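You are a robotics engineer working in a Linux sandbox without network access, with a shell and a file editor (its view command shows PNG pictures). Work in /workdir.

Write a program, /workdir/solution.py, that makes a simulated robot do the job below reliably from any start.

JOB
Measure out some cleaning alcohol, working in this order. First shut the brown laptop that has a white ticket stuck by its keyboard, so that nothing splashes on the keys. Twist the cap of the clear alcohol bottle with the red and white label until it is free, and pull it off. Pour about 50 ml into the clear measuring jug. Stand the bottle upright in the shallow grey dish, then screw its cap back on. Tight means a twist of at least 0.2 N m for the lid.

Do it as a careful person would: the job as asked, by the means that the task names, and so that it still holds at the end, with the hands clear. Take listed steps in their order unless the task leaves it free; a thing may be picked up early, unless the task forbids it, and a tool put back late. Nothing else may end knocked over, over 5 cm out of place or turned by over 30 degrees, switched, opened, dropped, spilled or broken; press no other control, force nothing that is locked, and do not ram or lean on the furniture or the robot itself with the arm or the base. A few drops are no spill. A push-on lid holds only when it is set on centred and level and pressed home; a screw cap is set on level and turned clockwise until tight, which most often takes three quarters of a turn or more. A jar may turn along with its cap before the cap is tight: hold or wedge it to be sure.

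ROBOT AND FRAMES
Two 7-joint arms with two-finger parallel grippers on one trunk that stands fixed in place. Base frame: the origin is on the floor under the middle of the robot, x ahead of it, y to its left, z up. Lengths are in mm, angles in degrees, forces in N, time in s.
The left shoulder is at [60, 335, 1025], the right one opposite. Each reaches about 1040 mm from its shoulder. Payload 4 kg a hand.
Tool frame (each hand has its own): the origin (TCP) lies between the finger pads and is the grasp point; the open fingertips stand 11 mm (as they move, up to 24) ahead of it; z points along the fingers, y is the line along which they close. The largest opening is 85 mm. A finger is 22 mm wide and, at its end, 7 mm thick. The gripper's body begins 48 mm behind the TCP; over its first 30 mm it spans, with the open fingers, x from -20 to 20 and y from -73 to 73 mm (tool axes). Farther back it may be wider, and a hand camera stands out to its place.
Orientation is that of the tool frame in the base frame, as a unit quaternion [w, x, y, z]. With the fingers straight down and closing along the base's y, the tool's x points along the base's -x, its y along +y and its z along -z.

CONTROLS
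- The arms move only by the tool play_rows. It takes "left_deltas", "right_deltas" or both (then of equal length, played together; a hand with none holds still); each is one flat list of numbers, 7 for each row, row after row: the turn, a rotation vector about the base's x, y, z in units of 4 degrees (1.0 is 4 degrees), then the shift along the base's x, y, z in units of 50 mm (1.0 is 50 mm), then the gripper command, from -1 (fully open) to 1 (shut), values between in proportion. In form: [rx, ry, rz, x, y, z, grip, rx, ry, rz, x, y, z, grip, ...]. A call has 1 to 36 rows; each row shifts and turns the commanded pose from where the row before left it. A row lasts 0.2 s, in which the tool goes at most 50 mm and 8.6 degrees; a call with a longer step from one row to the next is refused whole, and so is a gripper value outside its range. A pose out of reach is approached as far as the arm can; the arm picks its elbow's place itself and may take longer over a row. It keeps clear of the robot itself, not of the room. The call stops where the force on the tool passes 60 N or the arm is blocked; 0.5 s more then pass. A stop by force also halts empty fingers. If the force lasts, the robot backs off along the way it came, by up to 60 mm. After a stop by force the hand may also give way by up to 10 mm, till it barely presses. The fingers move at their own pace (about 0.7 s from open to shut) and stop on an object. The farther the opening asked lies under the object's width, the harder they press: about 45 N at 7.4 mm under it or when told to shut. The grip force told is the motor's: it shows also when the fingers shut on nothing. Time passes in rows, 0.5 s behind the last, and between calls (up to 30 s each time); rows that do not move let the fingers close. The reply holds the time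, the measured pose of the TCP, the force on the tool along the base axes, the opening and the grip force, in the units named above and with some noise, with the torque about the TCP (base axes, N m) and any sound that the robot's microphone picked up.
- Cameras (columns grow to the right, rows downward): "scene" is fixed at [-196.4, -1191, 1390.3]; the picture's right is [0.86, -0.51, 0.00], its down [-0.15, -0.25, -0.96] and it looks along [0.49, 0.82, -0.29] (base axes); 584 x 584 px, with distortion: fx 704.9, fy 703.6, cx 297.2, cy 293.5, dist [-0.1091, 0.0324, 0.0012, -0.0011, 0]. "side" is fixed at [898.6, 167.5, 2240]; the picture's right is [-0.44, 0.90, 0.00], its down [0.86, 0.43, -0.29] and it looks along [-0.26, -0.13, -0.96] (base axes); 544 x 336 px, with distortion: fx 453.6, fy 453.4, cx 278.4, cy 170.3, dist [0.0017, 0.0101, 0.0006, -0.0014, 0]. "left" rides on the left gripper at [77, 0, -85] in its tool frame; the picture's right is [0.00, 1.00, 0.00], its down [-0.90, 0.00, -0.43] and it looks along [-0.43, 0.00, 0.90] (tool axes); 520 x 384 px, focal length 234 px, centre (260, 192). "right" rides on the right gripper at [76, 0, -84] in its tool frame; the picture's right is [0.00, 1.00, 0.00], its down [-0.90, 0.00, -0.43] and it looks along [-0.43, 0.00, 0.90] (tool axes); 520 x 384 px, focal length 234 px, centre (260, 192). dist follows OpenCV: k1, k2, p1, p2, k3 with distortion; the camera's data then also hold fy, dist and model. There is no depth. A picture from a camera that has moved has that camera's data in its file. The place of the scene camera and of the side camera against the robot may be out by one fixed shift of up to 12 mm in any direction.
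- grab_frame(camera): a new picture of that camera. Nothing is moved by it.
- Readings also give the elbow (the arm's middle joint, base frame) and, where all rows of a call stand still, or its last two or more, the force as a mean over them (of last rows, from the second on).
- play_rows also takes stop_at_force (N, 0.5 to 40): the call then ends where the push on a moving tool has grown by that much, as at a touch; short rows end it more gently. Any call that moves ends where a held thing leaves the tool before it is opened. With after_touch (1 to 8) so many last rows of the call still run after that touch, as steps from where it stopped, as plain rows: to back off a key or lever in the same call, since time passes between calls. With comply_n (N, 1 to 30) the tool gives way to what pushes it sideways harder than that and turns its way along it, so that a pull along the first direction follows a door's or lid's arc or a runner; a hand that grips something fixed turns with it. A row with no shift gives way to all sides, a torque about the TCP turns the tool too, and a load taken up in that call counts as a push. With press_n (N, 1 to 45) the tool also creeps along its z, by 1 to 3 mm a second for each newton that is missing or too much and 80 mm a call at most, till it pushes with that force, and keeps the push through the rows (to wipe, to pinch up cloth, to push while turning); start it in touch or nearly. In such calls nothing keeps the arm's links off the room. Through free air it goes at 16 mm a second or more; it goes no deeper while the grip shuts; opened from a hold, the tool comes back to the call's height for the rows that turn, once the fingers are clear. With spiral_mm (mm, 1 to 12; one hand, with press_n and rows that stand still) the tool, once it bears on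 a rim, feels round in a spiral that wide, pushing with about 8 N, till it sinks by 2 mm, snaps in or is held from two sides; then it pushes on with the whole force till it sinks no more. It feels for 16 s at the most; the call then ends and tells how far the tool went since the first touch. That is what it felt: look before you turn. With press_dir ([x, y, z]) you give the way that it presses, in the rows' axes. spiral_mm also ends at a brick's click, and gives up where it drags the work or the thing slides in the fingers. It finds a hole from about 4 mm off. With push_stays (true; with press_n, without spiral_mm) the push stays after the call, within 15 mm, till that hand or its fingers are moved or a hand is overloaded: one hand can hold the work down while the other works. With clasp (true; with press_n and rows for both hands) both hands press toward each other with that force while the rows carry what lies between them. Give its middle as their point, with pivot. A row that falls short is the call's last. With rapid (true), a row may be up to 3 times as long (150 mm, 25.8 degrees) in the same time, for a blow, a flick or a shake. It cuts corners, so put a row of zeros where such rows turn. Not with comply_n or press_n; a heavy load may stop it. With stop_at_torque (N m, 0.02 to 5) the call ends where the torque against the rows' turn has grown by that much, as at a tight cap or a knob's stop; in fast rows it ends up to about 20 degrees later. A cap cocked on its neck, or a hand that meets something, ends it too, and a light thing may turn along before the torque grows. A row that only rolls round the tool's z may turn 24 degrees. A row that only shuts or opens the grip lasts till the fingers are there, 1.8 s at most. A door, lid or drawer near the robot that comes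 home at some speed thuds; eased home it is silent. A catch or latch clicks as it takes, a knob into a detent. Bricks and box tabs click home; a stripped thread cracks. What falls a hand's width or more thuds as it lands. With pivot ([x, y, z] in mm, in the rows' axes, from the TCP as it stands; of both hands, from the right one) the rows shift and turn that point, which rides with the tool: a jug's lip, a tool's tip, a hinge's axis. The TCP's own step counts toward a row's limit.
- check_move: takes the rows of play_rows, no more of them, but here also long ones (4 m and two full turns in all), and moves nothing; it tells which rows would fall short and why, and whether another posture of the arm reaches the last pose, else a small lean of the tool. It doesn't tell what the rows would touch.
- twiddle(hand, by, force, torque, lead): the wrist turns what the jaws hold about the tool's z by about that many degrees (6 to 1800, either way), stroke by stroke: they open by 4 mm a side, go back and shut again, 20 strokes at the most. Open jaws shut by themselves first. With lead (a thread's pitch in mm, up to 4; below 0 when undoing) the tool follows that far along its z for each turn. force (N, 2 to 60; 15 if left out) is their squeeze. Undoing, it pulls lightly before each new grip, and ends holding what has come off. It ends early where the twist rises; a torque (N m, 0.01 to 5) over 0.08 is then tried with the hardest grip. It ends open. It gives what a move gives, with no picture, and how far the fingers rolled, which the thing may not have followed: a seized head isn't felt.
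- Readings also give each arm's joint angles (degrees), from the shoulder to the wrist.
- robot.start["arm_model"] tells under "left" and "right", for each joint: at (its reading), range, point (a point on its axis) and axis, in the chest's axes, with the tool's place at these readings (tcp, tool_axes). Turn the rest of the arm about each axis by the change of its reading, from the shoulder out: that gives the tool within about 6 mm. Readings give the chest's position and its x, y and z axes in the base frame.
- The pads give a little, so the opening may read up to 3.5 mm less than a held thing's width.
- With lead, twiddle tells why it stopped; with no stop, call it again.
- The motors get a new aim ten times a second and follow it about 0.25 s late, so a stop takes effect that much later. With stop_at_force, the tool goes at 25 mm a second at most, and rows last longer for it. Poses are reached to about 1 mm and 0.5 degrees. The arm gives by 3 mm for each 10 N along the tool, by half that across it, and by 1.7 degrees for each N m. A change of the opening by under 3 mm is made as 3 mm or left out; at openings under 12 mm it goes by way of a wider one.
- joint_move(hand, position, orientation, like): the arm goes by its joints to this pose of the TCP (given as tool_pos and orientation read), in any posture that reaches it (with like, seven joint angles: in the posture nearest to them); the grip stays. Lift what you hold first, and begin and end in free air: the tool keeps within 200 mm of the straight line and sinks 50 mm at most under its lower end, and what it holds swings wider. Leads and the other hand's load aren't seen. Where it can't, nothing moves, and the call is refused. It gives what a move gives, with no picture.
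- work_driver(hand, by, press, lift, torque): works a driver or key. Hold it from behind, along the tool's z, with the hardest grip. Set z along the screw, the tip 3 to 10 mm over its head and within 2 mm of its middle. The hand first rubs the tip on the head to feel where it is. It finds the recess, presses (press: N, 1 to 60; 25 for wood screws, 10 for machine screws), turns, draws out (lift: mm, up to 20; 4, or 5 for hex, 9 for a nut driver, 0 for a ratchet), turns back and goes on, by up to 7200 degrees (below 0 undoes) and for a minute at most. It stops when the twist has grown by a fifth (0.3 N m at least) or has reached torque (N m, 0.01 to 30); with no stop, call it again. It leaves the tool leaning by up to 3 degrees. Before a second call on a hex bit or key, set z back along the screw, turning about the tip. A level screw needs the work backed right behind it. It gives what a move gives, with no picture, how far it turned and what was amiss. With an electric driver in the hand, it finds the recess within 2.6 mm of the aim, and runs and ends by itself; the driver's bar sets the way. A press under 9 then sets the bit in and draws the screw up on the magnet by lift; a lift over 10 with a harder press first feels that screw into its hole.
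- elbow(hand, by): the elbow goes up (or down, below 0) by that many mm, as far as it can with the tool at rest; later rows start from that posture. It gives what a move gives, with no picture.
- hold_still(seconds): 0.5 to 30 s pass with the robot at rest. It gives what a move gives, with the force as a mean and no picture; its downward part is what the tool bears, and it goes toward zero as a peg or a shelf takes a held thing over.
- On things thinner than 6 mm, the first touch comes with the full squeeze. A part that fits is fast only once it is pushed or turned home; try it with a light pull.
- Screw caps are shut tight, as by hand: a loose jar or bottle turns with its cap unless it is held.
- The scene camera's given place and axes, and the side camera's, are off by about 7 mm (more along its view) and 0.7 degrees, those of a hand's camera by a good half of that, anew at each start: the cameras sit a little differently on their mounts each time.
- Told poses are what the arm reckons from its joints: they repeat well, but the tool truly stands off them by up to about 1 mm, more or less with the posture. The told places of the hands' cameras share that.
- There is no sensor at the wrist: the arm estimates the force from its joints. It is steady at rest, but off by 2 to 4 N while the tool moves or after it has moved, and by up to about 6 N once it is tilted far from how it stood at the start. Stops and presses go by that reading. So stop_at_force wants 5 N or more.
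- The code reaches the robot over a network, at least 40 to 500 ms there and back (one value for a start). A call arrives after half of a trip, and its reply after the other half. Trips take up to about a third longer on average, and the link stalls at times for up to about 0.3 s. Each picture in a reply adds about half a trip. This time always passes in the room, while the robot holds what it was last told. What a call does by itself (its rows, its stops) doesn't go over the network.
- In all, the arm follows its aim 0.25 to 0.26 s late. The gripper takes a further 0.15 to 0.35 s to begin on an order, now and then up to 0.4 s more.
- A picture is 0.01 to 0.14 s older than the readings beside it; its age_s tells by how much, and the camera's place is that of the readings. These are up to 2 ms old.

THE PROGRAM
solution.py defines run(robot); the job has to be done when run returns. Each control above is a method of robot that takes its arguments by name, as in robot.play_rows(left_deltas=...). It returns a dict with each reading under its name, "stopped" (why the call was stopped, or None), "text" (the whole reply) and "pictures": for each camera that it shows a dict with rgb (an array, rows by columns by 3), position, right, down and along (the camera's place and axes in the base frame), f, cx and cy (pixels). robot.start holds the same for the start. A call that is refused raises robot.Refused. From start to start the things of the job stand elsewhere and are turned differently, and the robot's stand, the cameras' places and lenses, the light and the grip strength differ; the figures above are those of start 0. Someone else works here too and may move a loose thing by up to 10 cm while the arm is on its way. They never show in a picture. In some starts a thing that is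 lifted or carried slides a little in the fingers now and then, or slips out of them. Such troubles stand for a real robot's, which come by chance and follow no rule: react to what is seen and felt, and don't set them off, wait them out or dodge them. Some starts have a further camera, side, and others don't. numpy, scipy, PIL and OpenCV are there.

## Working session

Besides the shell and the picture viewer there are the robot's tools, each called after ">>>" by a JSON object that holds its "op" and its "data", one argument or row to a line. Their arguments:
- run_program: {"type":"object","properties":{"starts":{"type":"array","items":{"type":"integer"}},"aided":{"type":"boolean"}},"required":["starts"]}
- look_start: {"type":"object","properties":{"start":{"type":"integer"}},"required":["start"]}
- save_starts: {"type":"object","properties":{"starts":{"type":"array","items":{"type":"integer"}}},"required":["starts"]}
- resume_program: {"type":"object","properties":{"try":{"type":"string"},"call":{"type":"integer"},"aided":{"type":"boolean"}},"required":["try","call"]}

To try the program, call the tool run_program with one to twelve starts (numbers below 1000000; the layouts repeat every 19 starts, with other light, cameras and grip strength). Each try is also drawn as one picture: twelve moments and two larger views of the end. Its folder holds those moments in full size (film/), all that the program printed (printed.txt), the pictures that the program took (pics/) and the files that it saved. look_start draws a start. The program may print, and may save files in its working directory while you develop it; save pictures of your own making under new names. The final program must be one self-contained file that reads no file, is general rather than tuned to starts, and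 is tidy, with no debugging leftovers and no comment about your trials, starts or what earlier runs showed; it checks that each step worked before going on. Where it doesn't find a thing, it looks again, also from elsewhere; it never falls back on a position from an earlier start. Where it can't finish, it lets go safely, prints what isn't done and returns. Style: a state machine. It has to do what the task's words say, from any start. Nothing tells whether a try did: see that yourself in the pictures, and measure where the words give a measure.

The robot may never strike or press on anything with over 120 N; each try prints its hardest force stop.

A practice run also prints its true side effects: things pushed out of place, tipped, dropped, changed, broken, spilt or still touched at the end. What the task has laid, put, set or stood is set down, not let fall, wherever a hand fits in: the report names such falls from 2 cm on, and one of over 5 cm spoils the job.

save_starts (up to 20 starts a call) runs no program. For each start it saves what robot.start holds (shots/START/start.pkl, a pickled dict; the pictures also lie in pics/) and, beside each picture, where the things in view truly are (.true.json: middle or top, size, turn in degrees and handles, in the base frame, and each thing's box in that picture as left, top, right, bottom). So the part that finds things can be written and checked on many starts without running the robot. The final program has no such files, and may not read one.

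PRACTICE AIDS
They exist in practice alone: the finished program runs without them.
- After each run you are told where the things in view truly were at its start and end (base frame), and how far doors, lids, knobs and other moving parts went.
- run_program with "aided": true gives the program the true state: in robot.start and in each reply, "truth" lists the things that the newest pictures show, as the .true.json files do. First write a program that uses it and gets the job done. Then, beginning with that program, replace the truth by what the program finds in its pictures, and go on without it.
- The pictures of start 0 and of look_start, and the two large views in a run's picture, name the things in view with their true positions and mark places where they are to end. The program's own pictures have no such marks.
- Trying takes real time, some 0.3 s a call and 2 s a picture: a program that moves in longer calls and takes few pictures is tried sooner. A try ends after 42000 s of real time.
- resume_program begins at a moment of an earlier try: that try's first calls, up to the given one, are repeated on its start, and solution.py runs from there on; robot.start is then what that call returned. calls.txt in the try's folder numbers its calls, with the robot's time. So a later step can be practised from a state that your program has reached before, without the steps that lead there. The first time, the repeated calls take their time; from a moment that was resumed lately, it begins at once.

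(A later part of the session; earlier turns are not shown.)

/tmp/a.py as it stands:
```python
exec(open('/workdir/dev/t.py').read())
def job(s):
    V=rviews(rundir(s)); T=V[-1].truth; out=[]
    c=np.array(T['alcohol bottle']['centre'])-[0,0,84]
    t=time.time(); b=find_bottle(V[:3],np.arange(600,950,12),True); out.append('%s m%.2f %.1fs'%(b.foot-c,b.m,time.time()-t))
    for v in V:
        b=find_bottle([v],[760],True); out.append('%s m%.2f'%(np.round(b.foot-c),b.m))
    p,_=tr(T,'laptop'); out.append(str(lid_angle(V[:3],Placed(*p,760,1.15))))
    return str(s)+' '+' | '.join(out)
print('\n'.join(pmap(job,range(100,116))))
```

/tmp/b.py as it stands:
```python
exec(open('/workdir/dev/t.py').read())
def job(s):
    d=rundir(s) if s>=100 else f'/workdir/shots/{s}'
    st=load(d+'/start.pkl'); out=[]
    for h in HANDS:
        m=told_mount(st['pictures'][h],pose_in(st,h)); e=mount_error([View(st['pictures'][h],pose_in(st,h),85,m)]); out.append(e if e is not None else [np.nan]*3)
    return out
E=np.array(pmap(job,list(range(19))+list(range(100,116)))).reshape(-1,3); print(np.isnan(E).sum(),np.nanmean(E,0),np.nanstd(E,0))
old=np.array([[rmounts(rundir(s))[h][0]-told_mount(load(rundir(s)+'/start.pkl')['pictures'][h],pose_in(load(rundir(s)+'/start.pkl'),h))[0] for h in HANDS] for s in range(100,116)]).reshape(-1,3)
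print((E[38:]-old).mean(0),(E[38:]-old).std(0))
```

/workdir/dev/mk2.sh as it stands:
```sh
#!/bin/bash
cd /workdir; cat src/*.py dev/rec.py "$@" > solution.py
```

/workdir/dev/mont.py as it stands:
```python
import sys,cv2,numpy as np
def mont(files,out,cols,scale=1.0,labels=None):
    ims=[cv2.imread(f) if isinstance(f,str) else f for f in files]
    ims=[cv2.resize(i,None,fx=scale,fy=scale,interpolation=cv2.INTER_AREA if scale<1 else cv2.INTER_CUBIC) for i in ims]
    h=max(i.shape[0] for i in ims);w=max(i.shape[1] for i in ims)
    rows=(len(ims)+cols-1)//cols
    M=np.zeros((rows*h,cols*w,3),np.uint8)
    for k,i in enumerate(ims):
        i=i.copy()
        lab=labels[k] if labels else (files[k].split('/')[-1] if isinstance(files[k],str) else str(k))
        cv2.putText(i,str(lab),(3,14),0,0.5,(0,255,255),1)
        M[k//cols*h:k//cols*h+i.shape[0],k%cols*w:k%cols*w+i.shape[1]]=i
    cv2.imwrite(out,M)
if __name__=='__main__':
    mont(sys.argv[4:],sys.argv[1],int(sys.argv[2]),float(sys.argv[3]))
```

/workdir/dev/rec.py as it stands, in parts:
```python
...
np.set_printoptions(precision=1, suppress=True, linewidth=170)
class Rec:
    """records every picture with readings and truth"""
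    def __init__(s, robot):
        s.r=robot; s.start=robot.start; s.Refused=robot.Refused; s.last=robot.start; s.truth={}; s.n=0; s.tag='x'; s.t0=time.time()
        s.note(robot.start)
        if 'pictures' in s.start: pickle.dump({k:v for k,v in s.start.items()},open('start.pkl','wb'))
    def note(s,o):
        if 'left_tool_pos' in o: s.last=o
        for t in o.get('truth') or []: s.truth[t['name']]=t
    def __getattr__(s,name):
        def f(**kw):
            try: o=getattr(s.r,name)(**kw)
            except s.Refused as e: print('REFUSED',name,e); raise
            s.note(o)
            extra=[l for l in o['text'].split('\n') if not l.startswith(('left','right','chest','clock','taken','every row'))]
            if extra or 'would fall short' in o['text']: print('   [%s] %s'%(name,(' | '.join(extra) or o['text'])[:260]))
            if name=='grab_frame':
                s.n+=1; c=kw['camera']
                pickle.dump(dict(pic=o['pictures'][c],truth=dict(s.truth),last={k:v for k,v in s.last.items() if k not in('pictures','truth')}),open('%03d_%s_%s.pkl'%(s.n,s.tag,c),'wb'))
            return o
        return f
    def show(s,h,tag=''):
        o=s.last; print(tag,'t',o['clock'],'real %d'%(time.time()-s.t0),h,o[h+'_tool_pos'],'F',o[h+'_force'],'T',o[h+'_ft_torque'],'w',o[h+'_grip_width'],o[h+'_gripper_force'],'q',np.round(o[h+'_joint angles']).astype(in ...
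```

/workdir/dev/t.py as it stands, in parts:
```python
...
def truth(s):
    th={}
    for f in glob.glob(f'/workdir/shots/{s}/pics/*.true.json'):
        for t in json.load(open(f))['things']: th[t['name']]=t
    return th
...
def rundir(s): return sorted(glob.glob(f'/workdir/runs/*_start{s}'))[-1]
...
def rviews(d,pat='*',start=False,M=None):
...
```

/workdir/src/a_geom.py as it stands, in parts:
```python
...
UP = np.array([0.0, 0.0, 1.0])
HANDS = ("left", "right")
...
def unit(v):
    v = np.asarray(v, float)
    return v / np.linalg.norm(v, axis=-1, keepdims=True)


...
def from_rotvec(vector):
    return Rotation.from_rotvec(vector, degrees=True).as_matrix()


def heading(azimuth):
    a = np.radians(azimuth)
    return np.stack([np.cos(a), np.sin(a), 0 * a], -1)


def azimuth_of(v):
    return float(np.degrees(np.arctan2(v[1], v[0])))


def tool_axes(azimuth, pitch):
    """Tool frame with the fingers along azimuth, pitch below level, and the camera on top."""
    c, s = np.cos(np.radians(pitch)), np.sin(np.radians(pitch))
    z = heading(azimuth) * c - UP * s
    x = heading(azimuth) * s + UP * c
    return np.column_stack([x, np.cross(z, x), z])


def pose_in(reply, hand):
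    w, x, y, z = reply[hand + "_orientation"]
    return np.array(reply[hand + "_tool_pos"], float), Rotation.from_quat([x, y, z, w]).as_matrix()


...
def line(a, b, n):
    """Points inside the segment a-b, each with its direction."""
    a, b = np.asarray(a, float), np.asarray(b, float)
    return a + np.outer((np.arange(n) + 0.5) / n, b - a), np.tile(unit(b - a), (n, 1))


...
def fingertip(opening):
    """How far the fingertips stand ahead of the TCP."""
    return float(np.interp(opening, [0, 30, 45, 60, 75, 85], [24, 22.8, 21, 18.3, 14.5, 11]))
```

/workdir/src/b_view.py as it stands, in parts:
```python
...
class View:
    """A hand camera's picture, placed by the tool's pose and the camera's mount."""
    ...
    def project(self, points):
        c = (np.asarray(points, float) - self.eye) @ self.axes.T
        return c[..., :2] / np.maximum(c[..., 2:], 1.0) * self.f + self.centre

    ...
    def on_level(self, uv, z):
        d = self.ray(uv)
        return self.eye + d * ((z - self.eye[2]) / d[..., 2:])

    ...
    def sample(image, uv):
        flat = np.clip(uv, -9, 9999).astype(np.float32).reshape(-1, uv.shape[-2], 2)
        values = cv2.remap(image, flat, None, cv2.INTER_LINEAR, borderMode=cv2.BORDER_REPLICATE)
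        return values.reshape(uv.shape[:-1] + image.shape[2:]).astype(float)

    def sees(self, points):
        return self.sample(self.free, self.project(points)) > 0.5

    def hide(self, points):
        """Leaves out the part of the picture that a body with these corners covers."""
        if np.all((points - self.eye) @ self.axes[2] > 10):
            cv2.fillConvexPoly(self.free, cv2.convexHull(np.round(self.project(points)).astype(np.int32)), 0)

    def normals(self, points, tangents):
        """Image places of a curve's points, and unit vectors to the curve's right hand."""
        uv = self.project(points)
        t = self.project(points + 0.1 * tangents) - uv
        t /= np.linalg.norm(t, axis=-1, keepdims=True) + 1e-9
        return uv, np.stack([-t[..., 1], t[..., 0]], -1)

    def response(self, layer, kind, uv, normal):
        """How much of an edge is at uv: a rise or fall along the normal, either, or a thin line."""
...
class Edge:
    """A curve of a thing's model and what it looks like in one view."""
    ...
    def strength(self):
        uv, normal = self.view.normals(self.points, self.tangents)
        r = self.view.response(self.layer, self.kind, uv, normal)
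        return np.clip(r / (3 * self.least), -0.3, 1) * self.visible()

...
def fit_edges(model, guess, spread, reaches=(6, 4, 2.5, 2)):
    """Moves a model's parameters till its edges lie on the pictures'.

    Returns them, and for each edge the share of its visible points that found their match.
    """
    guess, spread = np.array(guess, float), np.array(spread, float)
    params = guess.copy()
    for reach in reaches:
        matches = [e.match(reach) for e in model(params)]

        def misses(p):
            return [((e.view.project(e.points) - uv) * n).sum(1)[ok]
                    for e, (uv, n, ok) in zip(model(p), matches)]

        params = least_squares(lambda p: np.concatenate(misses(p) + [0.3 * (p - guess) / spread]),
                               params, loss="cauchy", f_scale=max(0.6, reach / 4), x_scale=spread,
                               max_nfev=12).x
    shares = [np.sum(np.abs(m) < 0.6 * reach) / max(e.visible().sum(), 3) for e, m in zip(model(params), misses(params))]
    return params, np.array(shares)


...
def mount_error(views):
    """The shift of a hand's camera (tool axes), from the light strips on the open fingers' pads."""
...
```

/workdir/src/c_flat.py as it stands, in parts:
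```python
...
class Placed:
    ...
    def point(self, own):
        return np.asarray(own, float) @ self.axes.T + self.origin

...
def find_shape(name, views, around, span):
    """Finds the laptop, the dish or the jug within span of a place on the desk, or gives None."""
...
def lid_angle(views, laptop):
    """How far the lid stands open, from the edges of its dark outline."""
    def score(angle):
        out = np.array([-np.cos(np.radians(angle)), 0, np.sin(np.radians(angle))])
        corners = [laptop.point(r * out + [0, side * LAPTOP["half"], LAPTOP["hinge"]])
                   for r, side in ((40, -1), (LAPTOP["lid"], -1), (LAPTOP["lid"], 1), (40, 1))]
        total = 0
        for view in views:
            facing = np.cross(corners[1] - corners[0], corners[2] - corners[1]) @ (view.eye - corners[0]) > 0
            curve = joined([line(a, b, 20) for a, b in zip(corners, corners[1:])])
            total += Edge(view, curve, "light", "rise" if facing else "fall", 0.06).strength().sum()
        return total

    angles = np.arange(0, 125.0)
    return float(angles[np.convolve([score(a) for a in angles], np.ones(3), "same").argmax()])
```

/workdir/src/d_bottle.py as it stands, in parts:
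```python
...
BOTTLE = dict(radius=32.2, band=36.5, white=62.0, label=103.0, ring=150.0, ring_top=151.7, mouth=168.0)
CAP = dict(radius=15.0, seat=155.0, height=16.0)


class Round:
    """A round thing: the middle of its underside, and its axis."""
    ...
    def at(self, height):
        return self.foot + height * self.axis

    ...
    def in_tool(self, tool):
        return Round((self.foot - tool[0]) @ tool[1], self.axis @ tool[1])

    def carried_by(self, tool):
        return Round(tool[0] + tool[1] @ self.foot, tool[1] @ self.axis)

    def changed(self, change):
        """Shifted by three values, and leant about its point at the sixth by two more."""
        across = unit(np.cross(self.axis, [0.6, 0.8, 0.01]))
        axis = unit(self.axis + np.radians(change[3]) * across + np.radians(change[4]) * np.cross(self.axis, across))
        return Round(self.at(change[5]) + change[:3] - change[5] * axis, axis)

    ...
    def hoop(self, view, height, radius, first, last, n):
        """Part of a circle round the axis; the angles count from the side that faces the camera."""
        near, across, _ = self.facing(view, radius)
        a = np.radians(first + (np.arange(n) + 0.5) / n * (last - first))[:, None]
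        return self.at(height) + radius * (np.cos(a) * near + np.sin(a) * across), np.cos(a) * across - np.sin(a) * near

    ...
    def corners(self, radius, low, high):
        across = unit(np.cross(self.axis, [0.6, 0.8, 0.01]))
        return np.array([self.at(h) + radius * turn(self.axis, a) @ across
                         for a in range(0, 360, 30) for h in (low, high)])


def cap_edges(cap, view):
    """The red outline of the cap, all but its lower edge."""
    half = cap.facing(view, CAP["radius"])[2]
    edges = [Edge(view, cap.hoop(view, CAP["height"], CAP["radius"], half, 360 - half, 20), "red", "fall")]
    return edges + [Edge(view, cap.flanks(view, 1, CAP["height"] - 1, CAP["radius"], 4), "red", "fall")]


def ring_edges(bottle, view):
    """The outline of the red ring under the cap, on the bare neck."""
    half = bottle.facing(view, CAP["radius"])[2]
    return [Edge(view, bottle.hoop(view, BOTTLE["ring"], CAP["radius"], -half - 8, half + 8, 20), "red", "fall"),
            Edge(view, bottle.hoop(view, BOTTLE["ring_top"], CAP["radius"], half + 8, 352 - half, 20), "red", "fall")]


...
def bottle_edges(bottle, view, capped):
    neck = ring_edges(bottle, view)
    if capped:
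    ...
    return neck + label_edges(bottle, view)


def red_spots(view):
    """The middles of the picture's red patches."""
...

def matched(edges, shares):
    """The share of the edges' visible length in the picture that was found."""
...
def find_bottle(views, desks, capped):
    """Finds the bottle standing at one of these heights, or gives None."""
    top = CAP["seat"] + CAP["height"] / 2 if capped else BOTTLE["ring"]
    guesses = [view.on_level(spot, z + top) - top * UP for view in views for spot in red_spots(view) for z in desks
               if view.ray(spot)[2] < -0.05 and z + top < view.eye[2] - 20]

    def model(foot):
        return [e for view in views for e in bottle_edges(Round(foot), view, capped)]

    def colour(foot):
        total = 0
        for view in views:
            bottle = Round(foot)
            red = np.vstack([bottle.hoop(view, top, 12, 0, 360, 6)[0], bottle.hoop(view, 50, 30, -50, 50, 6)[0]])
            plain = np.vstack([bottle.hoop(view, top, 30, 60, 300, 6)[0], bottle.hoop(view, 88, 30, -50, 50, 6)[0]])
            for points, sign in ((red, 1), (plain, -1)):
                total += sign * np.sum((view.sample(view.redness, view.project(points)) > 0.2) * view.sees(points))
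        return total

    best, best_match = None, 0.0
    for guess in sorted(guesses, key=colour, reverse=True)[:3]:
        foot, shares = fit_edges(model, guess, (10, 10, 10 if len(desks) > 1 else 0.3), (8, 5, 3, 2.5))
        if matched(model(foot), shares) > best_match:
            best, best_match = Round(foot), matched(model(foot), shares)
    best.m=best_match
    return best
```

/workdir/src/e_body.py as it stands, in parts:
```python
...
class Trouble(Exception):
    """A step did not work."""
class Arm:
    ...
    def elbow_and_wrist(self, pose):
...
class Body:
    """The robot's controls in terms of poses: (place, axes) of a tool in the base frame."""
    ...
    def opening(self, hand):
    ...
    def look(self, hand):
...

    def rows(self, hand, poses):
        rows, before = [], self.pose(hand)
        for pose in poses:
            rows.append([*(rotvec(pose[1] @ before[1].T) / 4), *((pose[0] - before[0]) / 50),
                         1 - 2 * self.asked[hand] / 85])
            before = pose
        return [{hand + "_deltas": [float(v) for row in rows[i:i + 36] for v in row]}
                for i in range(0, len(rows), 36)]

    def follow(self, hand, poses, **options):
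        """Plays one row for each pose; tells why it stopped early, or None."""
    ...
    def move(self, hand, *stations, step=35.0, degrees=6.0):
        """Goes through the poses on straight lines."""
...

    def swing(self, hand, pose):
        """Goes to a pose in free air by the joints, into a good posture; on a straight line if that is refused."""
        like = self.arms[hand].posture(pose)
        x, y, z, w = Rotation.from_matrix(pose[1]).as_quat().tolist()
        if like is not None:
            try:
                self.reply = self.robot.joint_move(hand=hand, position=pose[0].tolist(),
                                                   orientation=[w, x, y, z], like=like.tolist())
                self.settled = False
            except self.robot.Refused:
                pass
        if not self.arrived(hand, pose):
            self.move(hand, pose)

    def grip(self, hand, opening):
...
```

```bash
cd /workdir; python3 - <<'EOF'
p='src/b_view.py'; s=open(p).read()
a=s.index('        params = least_squares('); b=s.index('    shares = [np.sum')
s=s[:a]+'''        def cost(p):
            miss = np.concatenate(misses(p)) / max(0.6, reach / 4)
            return np.append(np.sign(miss) * np.sqrt(np.log1p(miss ** 2)), (p - guess) / spread)

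        params = least_squares(cost, params, x_scale=spread, max_nfev=12).x
'''+s[b:]
open(p,'w').write(s)
p='src/c_flat.py'; s=open(p).read()
s=s.replace('''            total += Edge(view, curve, "light", "rise" if facing else "fall", 0.06).strength().sum()
''','''            total += Edge(view, curve, "light", "rise" if facing else "fall", 0.06).strength().sum()
            inside = np.vstack([line(a, b, 8)[0] for a, b in zip(line(corners[0], corners[1], 8)[0],
                                                                 line(corners[3], corners[2], 8)[0])])
            light = view.sample(view.rgb.mean(2), view.project(inside))
            total -= np.sum((light > np.median(view.rgb)) * view.sees(inside))
''')
open(p,'w').write(s)
EOF
python3 /tmp/b.py;  python3 /tmp/a.py | cut -c1-170
```

```text
0 [-0.58 -0.04  1.82] [3.25 2.49 4.23]
[-0.03  0.    0.02] [0.07 0.04 0.22]
100 [-1.79 -0.39 -4.2 ] m0.89 2.4s | [-4.  4.  0.] m0.94 | [-7. -5.  0.] m0.96 | [-4. -1.  0.] m0.86 | [-4.  3.  0.] m0.93 | 70.0
101 [-0.09 -1.02 -2.88] m0.74 1.5s | [ 4. -0.  0.] m0.93 | [-2. -5.  0.] m0.94 | [-2. -1.  0.] m0.86 | [4. 0. 0.] m0.93 | 70.0
102 [ 0.73 -2.74 -3.99] m0.89 1.8s | [-4.  2.  0.] m0.88 | [-2. -7.  0.] m0.99 | [-3. -3.  0.] m0.92 | [-2.  3.  0.] m0.91 | 71.0
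103 [ 2.   -0.03 -1.62] m0.89 1.3s | [0. 2. 0.] m0.91 | [ 2. -1.  0.] m0.94 | [ 2. -2.  0.] m0.90 | [1. 3. 0.] m0.95 | 70.0
104 [-1.74  0.52  1.96] m0.91 1.6s | [173. 864.   0.] m0.17 | [-1.  1.  0.] m0.92 | [-0.  1.  0.] m0.90 | [-2. -3.  0.] m0.92 | 70.0
105 [-0.08  1.94 -1.83] m0.74 2.0s | [0. 3. 0.] m0.93 | [-6. -0.  0.] m0.96 | [-1.  1.  0.] m0.90 | [1. 4. 0.] m0.92 | 70.0
106 [ 2.27 -1.7   0.56] m0.92 2.1s | [ 2. -2.  0.] m0.89 | [ 4. -2.  0.] m0.96 | [ 2. -1.  0.] m0.93 | [ 1. -2.  0.] m0.92 | 71.0
107 [ 1.07 -1.17 -1.03] m0.79 1.8s | [205. 856.  -0.] m0.19 | [ 0. -2.  0.] m0.92 | [ 1. -1.  0.] m0.86 | [5. 6. 0.] m0.94 | 71.0
108 [-2.48 -0.04  2.05] m0.81 1.5s | [-2. -2.  0.] m0.95 | [-1.  1.  0.] m0.92 | [1. 2. 0.] m0.80 | [-2. -3.  0.] m0.97 | 68.0
109 [ 0.42  0.16 -3.61] m0.88 1.5s | [2. 5. 0.] m0.97 | [-1. -2.  0.] m0.93 | [ 1. -1.  0.] m0.89 | [391. 783.   0.] m0.19 | 70.0
110 [1.28 2.22 2.09] m0.91 1.2s | [246. 889.   0.] m0.16 | [3. 3. 0.] m0.95 | [2. 1. 0.] m0.88 | [263. 913.  -0.] m0.22 | 70.0
111 [-0.02 -1.29 -1.34] m0.88 1.5s | [-1. -1.  0.] m0.85 | [-136. -511.    0.] m0.19 | [-0. -2.  0.] m0.93 | [-2. -1.  0.] m0.87 | 70.0
112 [ 1.59 -2.37 -1.15] m0.91 2.0s | [ 0. -1.  0.] m0.96 | [ 2. -4.  0.] m0.96 | [ 1. -2.  0.] m0.89 | [-1. -1.  0.] m0.94 | 71.0
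113 [ 1.93 -3.3  -4.9 ] m0.74 1.7s | [2. 1. 0.] m0.95 | [-0. -9.  0.] m0.94 | [-1. -3.  0.] m0.79 | [2. 1. 0.] m0.93 | 71.0
114 [ 1.99 -1.95 -6.72] m0.78 1.4s | [2. 0. 0.] m0.86 | [ 245. -524.    0.] m0.30 | [-0. -5. -0.] m0.84 | [1. 1. 0.] m0.95 | 70.0
115 [-0.06  0.29  0.17] m0.87 1.6s | [-4.  1.  0.] m0.98 | [0. 0. 0.] m0.93 | [1. 0. 0.] m0.91 | [-5.  1.  0.] m0.97 | 69.0
```

```bash
cd /workdir; python3 - <<'EOF'
p='src/d_bottle.py'; s=open(p).read()
s=s.replace('''    best, best_match = None, 0.0
''','''    best, best_match = None, 0.55
''').replace("    best.m=best_match\n","")
s+='''

def fit_bottle(views, guess, capped, spread):
    """The bottle's pose near a guess (spread: mm across, mm up, degrees of lean), or None."""
    def posed(p):
        return guess.changed([*p, GRIP_HEIGHT])

    def model(p):
        return [e for view in views for e in bottle_edges(posed(p), view, capped)]

    across, up, lean = spread
    pixels = views[-1].f / np.linalg.norm(guess.at(BOTTLE["ring"]) - views[-1].eye)
    best, best_match = None, 0.5
    for widest in (4, 3 * pixels, 8 * pixels):
        reaches = np.geomspace(max(widest, 4), 2.5, 5)
        p, shares = fit_edges(model, np.zeros(5), (across, across, up, lean, lean), reaches)
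        if matched(model(p), shares) > best_match:
            best, best_match = posed(p), matched(model(p), shares)
    DBG.append(best_match)
    return best


def cap_height(view, bottle):
    """The height of the cap's lower edge over the bottle's foot, or None if none is at the neck."""
    heights = np.arange(BOTTLE["ring_top"] + 1.5, BOTTLE["mouth"], 0.1)
    steps = []
    for h in heights:
        uv, normal = view.normals(*bottle.hoop(view, h, CAP["radius"], -45, 45, 24))
        red_above = view.sample(view.redness, uv - 4 * normal) > 0.2
        steps.append(np.mean(view.response("red", "fall", uv, normal).clip(0) * red_above))
    return float(heights[np.argmax(steps)]) if max(steps) > 0.02 else None


def fit_cap(view, guess, spread):
    """The cap seen from above near a guess, or None."""
    def model(p):
        return cap_edges(guess.changed([*p, 0, 0, 0]), view)

    p, shares = fit_edges(model, np.zeros(3), spread, (16, 8, 4, 2.5))
    return guess.changed([*p, 0, 0, 0]) if shares[0] > 0.5 else None


def fit_neck(view, guess):
    """The open bottle seen from above near a guess, by the ring on its neck, or None."""
    def model(p):
        return ring_edges(guess.changed([*p, 0, 0, 0]), view)

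    p, shares = fit_edges(model, np.zeros(3), (4, 4, 0.5), (8, 4, 2.5))
    return guess.changed([*p, 0, 0, 0]) if matched(model(p), shares) > 0.5 else None
DBG=[]
'''
s=s.replace('''CAP = dict(radius=15.0, seat=155.0, height=16.0)
''','''CAP = dict(radius=15.0, seat=155.0, height=16.0)
GRIP_HEIGHT = 80.0
''')
open(p,'w').write(s)
EOF
cat > src/f_plan.py <<'EOF'


# ---------------------------------------------------------------- poses

HOLD_PITCH, CAP_PITCH = 12.0, 50.0
CAP_IN_TOOL = Round([-11.6, 0, 23.3], tool_axes(0, CAP_PITCH).T @ UP)
HAND_OUTLINE = np.array([[x, side * y, z] for side in (1, -1) for x, y, z in [
    (11, 40, 19), (-11, 40, 19), (14, 48, -18), (-14, 48, -18), (20, 70, -40), (-20, 70, -40), (20, 73, -95),
    (-20, 73, -95), (-52, 22, -88), (-52, 22, -122), (99, 22, -80), (85, 45, -150), (0, 46, -200), (0, 46, -310),
    (-46, 0, -310)]], float)


def aligning(a, b):
    """The smallest turn that takes the direction a to b."""
    return from_rotvec(np.degrees(np.arccos(np.clip(a @ b, -1, 1))) * unit(np.cross(a, b) + [1e-9, 0, 0]))


def hand_points(pose):
    return HAND_OUTLINE @ pose[1].T + pose[0]


def moved(pose, by):
    return pose[0] + by, pose[1]


def holding(held, target, azimuth, pitch):
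    """The tool's pose that puts a round thing, given in the tool's frame, at the target."""
    axes = tool_axes(azimuth, pitch)
    axes = aligning(axes @ held.axis, target.axis) @ axes
    return target.foot - axes @ held.foot, axes


def grasp_pose(foot, azimuth, back=0.0):
    return foot + GRIP_HEIGHT * UP - back * heading(azimuth), tool_axes(azimuth, HOLD_PITCH)


def cap_pose(bottle, height, azimuth, held=CAP_IN_TOOL):
    return holding(held, Round(bottle.at(height), bottle.axis), azimuth, CAP_PITCH)


def stroke_range(arm, bottle, hold_azimuth):
    """The azimuths between which the right hand can turn the cap, beside the holding hand."""
    natural = azimuth_of(bottle.foot - arm.shoulder)
    free = [a for a in np.arange(natural - 45, natural + 61, 5) if a > hold_azimuth + 38
            and min(arm.slack(cap_pose(bottle, CAP["seat"] + up, a)) for up in (0, 40)) > 8]
    return (free[0], min(free[-1], free[0] + 90)) if free else (natural, natural)


def hold_azimuth(arms, foot, jug):
    """From where the left hand best holds the bottle at this place."""
    def merit(azimuth):
        poses = [grasp_pose(foot, azimuth, back) for back in (0, 130)]
        slack = min(arms["left"].slack(pose) for pose in poses)
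        points = np.vstack([hand_points(pose) for pose in poses])
        room = np.linalg.norm((points - jug.origin)[:, :2], axis=1).min() - JUG["handle"]
        low, high = stroke_range(arms["right"], Round(foot), azimuth)
        return 3 * min(slack, 20) + 3 * min(room, 25) + 0.5 * (high - low) - 0.2 * abs(azimuth + 70)

    return max(np.arange(-120, 1, 5.0), key=merit)


def vantage(arm, target, distance, avoid):
    """Poses from which a hand's camera looks down on the target, the best first."""
    natural, found = azimuth_of(target - arm.shoulder), []
    for azimuth in natural + np.arange(-90, 91, 15):
        for down in (50, 60, 70):
            axes = tool_axes(azimuth, down - 14)
            eye = target - distance * tool_axes(azimuth, down)[:, 2]
            pose = eye - axes @ [76, 0, -84], axes
            elbow, wrist = arm.elbow_and_wrist(pose)
            points = np.vstack([hand_points(pose), line(elbow, wrist, 5)[0]])
            room = np.linalg.norm(points[:, None] - avoid, axis=2).min()
            found.append((2 * min(arm.slack(pose), 50) + 2 * min(room, 110) - 0.3 * abs(azimuth - natural)
                          - 0.5 * abs(down - 60), pose))
    return [pose for _, pose in sorted(found, key=lambda f: -f[0])]
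EOF
cat > src/g_job.py <<'EOF'


# ---------------------------------------------------------------- the job

SURVEY = [[("left", (370, 260, 1150), 0, 36), ("right", (380, -400, 1130), 15, 42), ("right", (430, -130, 1130), -10, 44)],
          [("left", (440, 380, 1180), -25, 45), ("right", (450, -330, 1160), -15, 55)],
          [("left", (380, 150, 1200), 5, 60), ("right", (330, -520, 1200), 35, 45), ("right", (350, -200, 1200), 20, 60)]]
BOTTLE_GRIP, CAP_GRIP, CAP_RELEASE = 52.0, 22.0, 44.0
LEAD = 3.5


class Job:
    """A state machine: each state is a method that does one step, checks it, and names the next state."""

    def __init__(self, robot):
        self.body = Body(robot)
        self.arms = self.body.arms
        self.things = dict.fromkeys(SHAPES)
        self.desk = self.bottle = self.lid = None
        self.held = self.held_cap = None
        self.capped = True

    # -- finding things

    def survey(self):
        body, views = self.body, []
        for hand in HANDS:
            body.correct_mount(hand)
        for number, stations in enumerate(SURVEY):
            for index, (hand, place, azimuth, pitch) in enumerate(stations):
                go = body.swing if number == 0 and index < 2 else body.move
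                go(hand, (np.array(place, float), tool_axes(azimuth, pitch)))
                views.append(body.look(hand))
            self.bottle = self.bottle or find_bottle(views, np.arange(600, 950, 12), True)
            if self.bottle is None:
                continue
            self.desk = self.bottle.foot[2]
            for view in views:
                view.hide(self.bottle.corners(BOTTLE["radius"] + 4, 0, BOTTLE["label"]))
                view.hide(self.bottle.corners(CAP["radius"] + 4, BOTTLE["label"], CAP["seat"] + CAP["height"]))
            for name, middle in (("laptop", (800, 200)), ("dish", (650, -100)), ("jug", (650, -200))):
                self.things[name] = self.things[name] or find_shape(name, views, np.array([*middle, self.desk]), 450)
            if all(self.things.values()):
                self.lid = lid_angle(views, self.things["laptop"])
                return "shut_lid"
        raise Trouble("not everything was found")

    # -- the laptop

    def shut_lid(self):
        body, laptop = self.body, self.things["laptop"]
        side = 60 if laptop.own(self.bottle.foot)[1] < 100 else -90

        def on_lid(angle):
            c, s = np.cos(np.radians(angle)), np.sin(np.radians(angle))
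            r = LAPTOP["lid"] - np.interp(angle, [45, 88], [35, 15])
            tip = laptop.point([-r * c + 5 * s, side, LAPTOP["hinge"] + r * s + 5 * c])
            axes = tool_axes(laptop.yaw, np.interp(angle, [0, 45, 90], [78, 48, 45]))
            return tip - fingertip(0) * axes[:, 2], axes

        start = on_lid(self.lid + 18)
        body.asked["left"] = 0.0
        body.move("left", moved(start, [-60, 0, 100]), moved(start, 60 * UP), start)
        if body.follow("left", [on_lid(a) for a in np.arange(self.lid + 16, 5, -2)]):
            raise Trouble("the lid does not move")
        body.touch("left", -45 * UP, 15)
        place, axes = body.pose("left")
        gap = (place + fingertip(0) * axes[:, 2])[2] - self.desk - LAPTOP["shut"]
        body.asked["left"] = 0.0
        body.shift("left", 220 * UP)
        angle = lid_angle([body.look("left"), body.look("right")], laptop)
        print("lid", gap, angle)
        return "take_bottle"

    # -- the bottle

    def take_bottle(self):
        body = self.body
        self.azimuth = hold_azimuth(self.arms, self.bottle.foot, self.things["jug"])
        ready = grasp_pose(self.bottle.foot, self.azimuth, 130)
        body.asked["left"] = 85.0
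        body.move("left", moved(ready, 170 * UP), ready)
        views = [body.look("left")]
        self.bottle = find_bottle(views, [self.desk], self.capped)
        self.bottle = fit_bottle(views, self.bottle, self.capped, (4, 6, 0.1))
        body.move("left", grasp_pose(self.bottle.foot, self.azimuth, 60), step=20)
        views.append(body.look("left"))
        self.bottle = fit_bottle(views, self.bottle, self.capped, (4, 4, 0.1))
        self.desk = self.bottle.foot[2]
        body.move("left", grasp_pose(self.bottle.foot, self.azimuth), step=15)
        self.bottle = fit_bottle([body.look("left")], self.bottle, self.capped, (4, 2, 0.1))
        body.grip("left", BOTTLE_GRIP)
        view = body.look("left")
        self.bottle = fit_bottle([view], self.bottle, self.capped, (2, 2, 1))
        self.held = self.bottle.in_tool(body.pose("left"))
        self.seat = cap_height(view, self.bottle)
        print("held", self.azimuth, self.held.foot, self.held.axis, self.seat, body.opening("left"))
        return "uncap"

    def check_bottle(self):
        """Measures how the bottle sits in the left hand; gives the picture."""
        view = self.body.look("left")
        self.bottle = fit_bottle([view], self.held.carried_by(view.tool), self.capped, (2, 3, 2))
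        self.held = self.bottle.in_tool(view.tool)
        return view

    # -- the cap

    def uncap(self):
        body = self.body
        low, high = stroke_range(self.arms["right"], self.bottle, self.azimuth)
        height = self.seat
        body.move("right", cap_pose(self.bottle, height + 110, (low + high) / 2),
                  cap_pose(self.bottle, height + 40, low))
        cap = fit_cap(body.look("right"), Round(self.bottle.at(height), self.bottle.axis), (4, 4, 0.5))
        offset = cap.foot - self.bottle.at(height)
        print("strokes", low, high, "offset", offset)
        body.asked["right"] = CAP_RELEASE
        turned = 0
        while turned < 1000:
            axis = Round(self.bottle.foot + offset, self.bottle.axis)
            body.move("right", cap_pose(axis, height, low), step=12)
            body.grip("right", CAP_GRIP)
            angles = np.linspace(low, high, int((high - low) / 5) + 1)
            body.follow("right", [cap_pose(axis, height + LEAD * (a - low) / 360, a) for a in angles[1:]])
            turned += high - low
            height = cap_height(self.check_bottle(), self.bottle)
            print("turned", turned, height, self.held.foot, body.opening("right"))
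            if turned >= 330:
                before, left = body.pose("right"), body.pose("left")
                if not body.touch("right", 8 * self.bottle.axis, 8):
                    self.held_cap = Round(self.bottle.at(height) + offset, self.bottle.axis).in_tool(before)
                    body.touch("right", 35 * self.bottle.axis, 10)
                    self.capped = False
                    body.look("right")
                    print("off", cap_height(self.check_bottle(), self.bottle), body.opening("right"))
                    return "pour"
                body.grip("right", CAP_RELEASE)
                body.move("left", left)
            body.grip("right", CAP_RELEASE)
            body.follow("right", [cap_pose(axis, height, a) for a in np.linspace(high, low, int((high - low) / 7) + 2)[1:]])
        raise Trouble("the cap does not come free")
EOF
python3 - <<'EOF'
p='/workdir/src/e_body.py'; s=open(p).read()
s=s.replace('''    def rows(self, hand, poses):''','''    def correct_mount(self, hand):
        """Finds where the camera truly sits, from the open fingers in the first picture or in new ones."""
        start = self.robot.start
        view = View(start["pictures"][hand], pose_in(start, hand), self.opening(hand), self.mounts[hand])
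        shift = mount_error([view])
        if shift is not None:
            self.mounts[hand] = self.mounts[hand][0] + shift, self.mounts[hand][1]

    def rows(self, hand, poses):''')
s=s.replace('''    def swing(self''','''    def touch(self, hand, by, force):
        """Shifts slowly till something resists with that force; tells whether something did."""
        place, axes = self.pose(hand)
        shares = np.linspace(0, 1, int(np.linalg.norm(by) / 2.5) + 2)[1:]
        return bool(self.follow(hand, [(place + s * by, axes) for s in shares], stop_at_force=force))

    def swing(self''')
open(p,'w').write(s)
EOF
cat > dev/x3.py <<'EOF'
def run(robot):
    r=Rec(robot); j=Job(r); state='survey'
    while state!='pour':
        r.tag=state; state=getattr(j,state)()
        t=r.truth['alcohol bottle']; print(state,'t',r.last['clock'],'real %d'%(time.time()-r.t0),'bottle err',j.bottle.foot-t['centre']+84*UP,'lid',r.truth['ticketed laptop lid']['now'],np.round(DBG,2).tolist()); DBG.clear()
EOF
sed -i "s/if extra or 'would fall short' in o\['text'\]:/if [l for l in extra if 'lasted' not in l] or 'would fall short' in o['text']:/" dev/rec.py; dev/mk2.sh dev/x3.py; python3 -c "import solution"
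```

```text
(no output)
```

>>> {"op": "run_program", "data": {
  "starts": [116,117,118,119],
  "aided": true
}}

```text
start 116: the program crashed; ended at 67 s after 20 calls; force stops 0; side effects: none; picture: runs/010_start116/film.png
truly, at the start (base frame, mm): ticketed laptop lid middle [759.0, 194.0, 914.0], turned to 70.0 degrees (shut 0.0, open 112.0); alcohol bottle middle [457.0, 56.0, 844.0], turned 21.0 degrees; measuring jug middle [513.0, -422.0, 832.0], turned -79.0 degrees; parts dish middle [700.0, -170.0, 766.0], turned 90.0 degrees; lid middle [457.0, 56.0, 923.0], turned 21.0 degrees
truly, at the end (base frame, mm): ticketed laptop lid middle [668.0, 192.0, 786.0], turned to -0.0 degrees (shut 0.0, open 112.0); alcohol bottle middle [457.0, 56.0, 844.0], turned 21.0 degrees; measuring jug middle [513.0, -422.0, 832.0], turned -79.0 degrees; parts dish middle [700.0, -170.0, 766.0], turned 90.0 degrees; lid middle [457.0, 56.0, 923.0], turned 21.0 degrees; ticketed laptop middle [670.0, 192.0, 770.0], turned -89.0 degrees; right desk top drawer middle [603.0, 400.0, 649.0], slid to 0.0 (shut 0.0, open 430.0); right desk second drawer middle [597.0, 400.0, 502.0], slid to 0.0 (shut 0.0, open 430.0)
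truly, parts that move: ticketed laptop lid turns from 0 (shut) to 112 (open) degrees: 70 at the start, -0 to 70 on the way, -0 at the end; ticketed laptop power button slides from 0 (shut) to 2 (open) mm: -0 at the start, -0 to -0 on the way, -0 at the end; ticketed laptop test button slides from 0 (shut) to 2 (open) mm: -0 at the start, -0 to -0 on the way, -0 at the end; right desk top drawer slides from 0 (shut) to 430 (open) mm: 0 at the start, 0 to 0 on the way, 0 at the end; right desk second drawer slides from 0 (shut) to 430 (open) mm: 0 at the start, 0 to 0 on the way, 0 at the end
shut_lid t 23.9 real 52 bottle err [ 1.4 -5.   0.3] lid 70.0 []
   [play_rows] stopped in row 14 (left hand): the force on the tool changed by as much as was asked; the commanded pose now lies on the row's line, as far along as the tool got
lid 0.9794361776877167 1.0
take_bottle t 56.4 real 119 bottle err [ 1.4 -5.   0.3] lid -0.0 []
Traceback (most recent call last):
  File "solution.py", line 960, in run
    r.tag=state; state=getattr(j,state)()
                       ~~~~~~~~~~~~~~~~^^
  File "solution.py", line 873, in take_bottle
    self.bottle = fit_bottle(views, self.bottle, self.capped, (4, 6, 0.1))
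                  ~~~~~~~~~~^^^^^^^^^^^^^^^^^^^^^^^^^^^^^^^^^^^^^^^^^^^^^^
  File "solution.py", line 500, in fit_bottle
    pixels = views[-1].f / np.linalg.norm(guess.at(BOTTLE["ring"]) - views[-1].eye)
                                          ^^^^^^^^
AttributeError: 'NoneType' object has no attribute 'at'

start 117: the program crashed; ended at 69 s after 20 calls; force stops 0; side effects: none; picture: runs/010_start117/film.png
truly, at the start (base frame, mm): ticketed laptop lid middle [809.0, 344.0, 914.0], turned to 70.0 degrees (shut 0.0, open 112.0); alcohol bottle middle [466.0, 130.0, 844.0], turned -39.0 degrees; measuring jug middle [579.0, -268.0, 832.0], turned 47.0 degrees; parts dish middle [750.0, -20.0, 766.0], turned 90.0 degrees; lid middle [466.0, 130.0, 923.0], turned -39.0 degrees
truly, at the end (base frame, mm): ticketed laptop lid middle [718.0, 342.0, 786.0], turned to -0.0 degrees (shut 0.0, open 112.0); alcohol bottle middle [466.0, 130.0, 844.0], turned -39.0 degrees; measuring jug middle [579.0, -268.0, 832.0], turned 47.0 degrees; parts dish middle [750.0, -20.0, 766.0], turned 90.0 degrees; lid middle [466.0, 130.0, 923.0], turned -39.0 degrees; ticketed laptop middle [720.0, 342.0, 770.0], turned -89.0 degrees; right desk top drawer middle [653.0, 550.0, 649.0], slid to 0.0 (shut 0.0, open 430.0)
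truly, parts that move: ticketed laptop lid turns from 0 (shut) to 112 (open) degrees: 70 at the start, -0 to 70 on the way, -0 at the end; ticketed laptop power button slides from 0 (shut) to 2 (open) mm: -0 at the start, -0 to -0 on the way, -0 at the end; ticketed laptop test button slides from 0 (shut) to 2 (open) mm: -0 at the start, -0 to -0 on the way, -0 at the end; right desk top drawer slides from 0 (shut) to 430 (open) mm: 0 at the start, 0 to 0 on the way, 0 at the end; right desk second drawer slides from 0 (shut) to 430 (open) mm: 0 at the start, 0 to 0 on the way, 0 at the end
shut_lid t 21.8 real 58 bottle err [-0.   3.6 -0.9] lid 70.0 []
   [play_rows] heard: thud | stopped in row 17 (left hand): the force on the tool changed by as much as was asked; the commanded pose now lies on the row's line, as far along as the tool got
lid 1.9435209955972823 1.0
take_bottle t 58.1 real 128 bottle err [-0.   3.6 -0.9] lid -0.0 []
Traceback (most recent call last):
  File "solution.py", line 960, in run
    r.tag=state; state=getattr(j,state)()
                       ~~~~~~~~~~~~~~~~^^
  File "solution.py", line 873, in take_bottle
    self.bottle = fit_bottle(views, self.bottle, self.capped, (4, 6, 0.1))
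                  ~~~~~~~~~~^^^^^^^^^^^^^^^^^^^^^^^^^^^^^^^^^^^^^^^^^^^^^^
  File "solution.py", line 500, in fit_bottle
    pixels = views[-1].f / np.linalg.norm(guess.at(BOTTLE["ring"]) - views[-1].eye)
                                          ^^^^^^^^
AttributeError: 'NoneType' object has no attribute 'at'

start 118: the program crashed; ended at 67 s after 20 calls; force stops 0; side effects: none; picture: runs/010_start118/film.png
truly, at the start (base frame, mm): ticketed laptop lid middle [809.0, 194.0, 914.0], turned to 70.0 degrees (shut 0.0, open 112.0); alcohol bottle middle [562.0, -100.0, 844.0], turned -54.0 degrees; measuring jug middle [564.0, -447.0, 832.0], turned -144.0 degrees; parts dish middle [750.0, -170.0, 766.0], turned 90.0 degrees; lid middle [562.0, -100.0, 923.0], turned -54.0 degrees
truly, at the end (base frame, mm): ticketed laptop lid middle [718.0, 192.0, 786.0], turned to -0.0 degrees (shut 0.0, open 112.0); alcohol bottle middle [562.0, -100.0, 844.0], turned -54.0 degrees; measuring jug middle [564.0, -447.0, 832.0], turned -144.0 degrees; parts dish middle [750.0, -170.0, 766.0], turned 90.0 degrees; lid middle [562.0, -100.0, 923.0], turned -54.0 degrees; ticketed laptop middle [720.0, 192.0, 770.0], turned -89.0 degrees; ticketed laptop test button middle [829.0, 41.0, 781.0], slid to -0.0 (shut 0.0, open 2.0); right desk top drawer middle [653.0, 400.0, 649.0], slid to 0.0 (shut 0.0, open 430.0)
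truly, parts that move: ticketed laptop lid turns from 0 (shut) to 112 (open) degrees: 70 at the start, -0 to 70 on the way, -0 at the end; ticketed laptop power button slides from 0 (shut) to 2 (open) mm: -0 at the start, -0 to -0 on the way, -0 at the end; ticketed laptop test button slides from 0 (shut) to 2 (open) mm: -0 at the start, -0 to -0 on the way, -0 at the end; right desk top drawer slides from 0 (shut) to 430 (open) mm: 0 at the start, 0 to 0 on the way, 0 at the end; right desk second drawer slides from 0 (shut) to 430 (open) mm: 0 at the start, 0 to 0 on the way, 0 at the end
shut_lid t 20.5 real 55 bottle err [1.2 1.4 1.1] lid 70.0 []
   [play_rows] stopped in row 18 (left hand): the force on the tool changed by as much as was asked; the commanded pose now lies on the row's line, as far along as the tool got
lid 0.08654338657981953 1.0
take_bottle t 56.5 real 123 bottle err [1.2 1.4 1.1] lid -0.0 []
Traceback (most recent call last):
  File "solution.py", line 960, in run
    r.tag=state; state=getattr(j,state)()
                       ~~~~~~~~~~~~~~~~^^
  File "solution.py", line 873, in take_bottle
    self.bottle = fit_bottle(views, self.bottle, self.capped, (4, 6, 0.1))
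                  ~~~~~~~~~~^^^^^^^^^^^^^^^^^^^^^^^^^^^^^^^^^^^^^^^^^^^^^^
  File "solution.py", line 500, in fit_bottle
    pixels = views[-1].f / np.linalg.norm(guess.at(BOTTLE["ring"]) - views[-1].eye)
                                          ^^^^^^^^
AttributeError: 'NoneType' object has no attribute 'at'

start 119: the program crashed; ended at 66 s after 20 calls; force stops 0; side effects: none; picture: runs/010_start119/film.png
truly, at the start (base frame, mm): ticketed laptop lid middle [859.0, 244.0, 914.0], turned to 70.0 degrees (shut 0.0, open 112.0); alcohol bottle middle [683.0, -60.0, 844.0], turned 5.0 degrees; measuring jug middle [679.0, -321.0, 832.0], turned -126.0 degrees; parts dish middle [800.0, -120.0, 766.0], turned 90.0 degrees; lid middle [683.0, -60.0, 923.0], turned 4.0 degrees
truly, at the end (base frame, mm): ticketed laptop lid middle [768.0, 242.0, 786.0], turned to -0.0 degrees (shut 0.0, open 112.0); alcohol bottle middle [683.0, -60.0, 844.0], turned 5.0 degrees; measuring jug middle [679.0, -321.0, 832.0], turned -126.0 degrees; parts dish middle [800.0, -120.0, 766.0], turned 90.0 degrees; lid middle [683.0, -60.0, 923.0], turned 4.0 degrees; ticketed laptop middle [770.0, 242.0, 770.0], turned -89.0 degrees; charger lead middle [849.0, -300.0, 763.0]; mains lead middle [952.0, -220.0, 772.0]; right desk top drawer middle [703.0, 450.0, 649.0], slid to 0.0 (shut 0.0, open 430.0)
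truly, parts that move: ticketed laptop lid turns from 0 (shut) to 112 (open) degrees: 70 at the start, -0 to 70 on the way, -0 at the end; ticketed laptop power button slides from 0 (shut) to 2 (open) mm: -0 at the start, -0 to -0 on the way, -0 at the end; ticketed laptop test button slides from 0 (shut) to 2 (open) mm: -0 at the start, -0 to -0 on the way, -0 at the end; right desk top drawer slides from 0 (shut) to 430 (open) mm: 0 at the start, 0 to 0 on the way, 0 at the end; right desk second drawer slides from 0 (shut) to 430 (open) mm: 0 at the start, 0 to 0 on the way, 0 at the end
shut_lid t 23.5 real 53 bottle err [ 4.1  0.2 -3.6] lid 70.0 []
   [play_rows] stopped in row 17 (left hand): the force on the tool changed by as much as was asked; the commanded pose now lies on the row's line, as far along as the tool got
lid 4.950618315318479 44.0
take_bottle t 57.6 real 118 bottle err [ 4.1  0.2 -3.6] lid -0.0 []
Traceback (most recent call last):
  File "solution.py", line 960, in run
    r.tag=state; state=getattr(j,state)()
                       ~~~~~~~~~~~~~~~~^^
  File "solution.py", line 873, in take_bottle
    self.bottle = fit_bottle(views, self.bottle, self.capped, (4, 6, 0.1))
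                  ~~~~~~~~~~^^^^^^^^^^^^^^^^^^^^^^^^^^^^^^^^^^^^^^^^^^^^^^
  File "solution.py", line 500, in fit_bottle
    pixels = views[-1].f / np.linalg.norm(guess.at(BOTTLE["ring"]) - views[-1].eye)
                                          ^^^^^^^^
AttributeError: 'NoneType' object has no attribute 'at'
```

```bash
cd /workdir; python3 - <<'EOF'
p='src/d_bottle.py'; s=open(p).read()
a=s.index('    guesses = [view.on_level'); b=s.index('    def model(foot):')
s=s[:a]+'''    band, guesses = (BOTTLE["band"] + BOTTLE["white"]) / 2, []
    for view in views:
        for spot in red_spots(view):
            ray = view.ray(spot)
            for height, behind in ((top, 0), (band, 0.8 * BOTTLE["radius"])):
                guesses += [view.on_level(spot, z + height) - height * UP + behind * unit(ray * [1, 1, 0])
                            for z in desks if ray[2] < -0.15 and z + height < view.eye[2] - 30]

'''+s[b:]
s=s.replace('''        foot, shares = fit_edges(model, guess, (10, 10, 10 if len(desks) > 1 else 0.3), (8, 5, 3, 2.5))
''','''        pixels = max(view.f / np.linalg.norm(guess - view.eye) for view in views)
        foot, shares = fit_edges(model, guess, (10, 10, 10 if len(desks) > 1 else 1),
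                                 np.geomspace(max(8, 16 * pixels), 2.5, 5))
''')
open(p,'w').write(s)
p='dev/rec.py'; s=open(p).read()
s=s.replace('class Rec:','''import builtins, traceback
def print(*a,**k):
    with open('log.txt','a') as f: builtins.print(*a,**k,file=f)
class Rec:''')
s=s.replace("(' | '.join(extra) or o['text'])[:260]","(' | '.join(extra) or o['text']).replace('; the commanded pose now lies on the row\\'s line, as far along as the tool got','').replace('the force on the tool changed by as much as was asked','force')[:260]")
open(p,'w').write(s)
EOF
cat > dev/x3.py <<'EOF'
def run(robot):
    r=Rec(robot); j=Job(r); state='survey'
    try:
      while state!='pour':
        r.tag=state; state=getattr(j,state)()
        t=r.truth['alcohol bottle']; print('>',r.tag,'t',r.last['clock'],'real %d'%(time.time()-r.t0),'bottle err',j.bottle.foot-t['centre']+84*UP,np.round(DBG,2).tolist()); DBG.clear()
    except Exception: print(traceback.format_exc()[-600:])
EOF
dev/mk2.sh dev/x3.py; cat > /tmp/a.py <<'EOF'
exec(open('/workdir/dev/t.py').read())
for s in range(116,120):
    V=rviews(rundir(s)); v=V[-1]; c=np.array(v.truth['alcohol bottle']['centre'])-[0,0,84]
    b=find_bottle([v],[760],True); b2=fit_bottle([v],b,True,(4,6,.1)); print(b.foot-c,b2.foot-c,DBG[-1])
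EOF
python3 /tmp/a.py
```

```text
[-0.48  0.34 -1.07] [-0.77  0.4  -1.08] 0.8927904668611218
[-0.18  1.13 -0.4 ] [-0.03  1.35 -0.37] 0.9217515155575571
[1.65 1.34 0.38] [1.54 1.37 0.39] 0.9450502774957548
[ 0.95  1.74 -0.74] [ 0.86  1.83 -0.76] 0.9808645481373472
```

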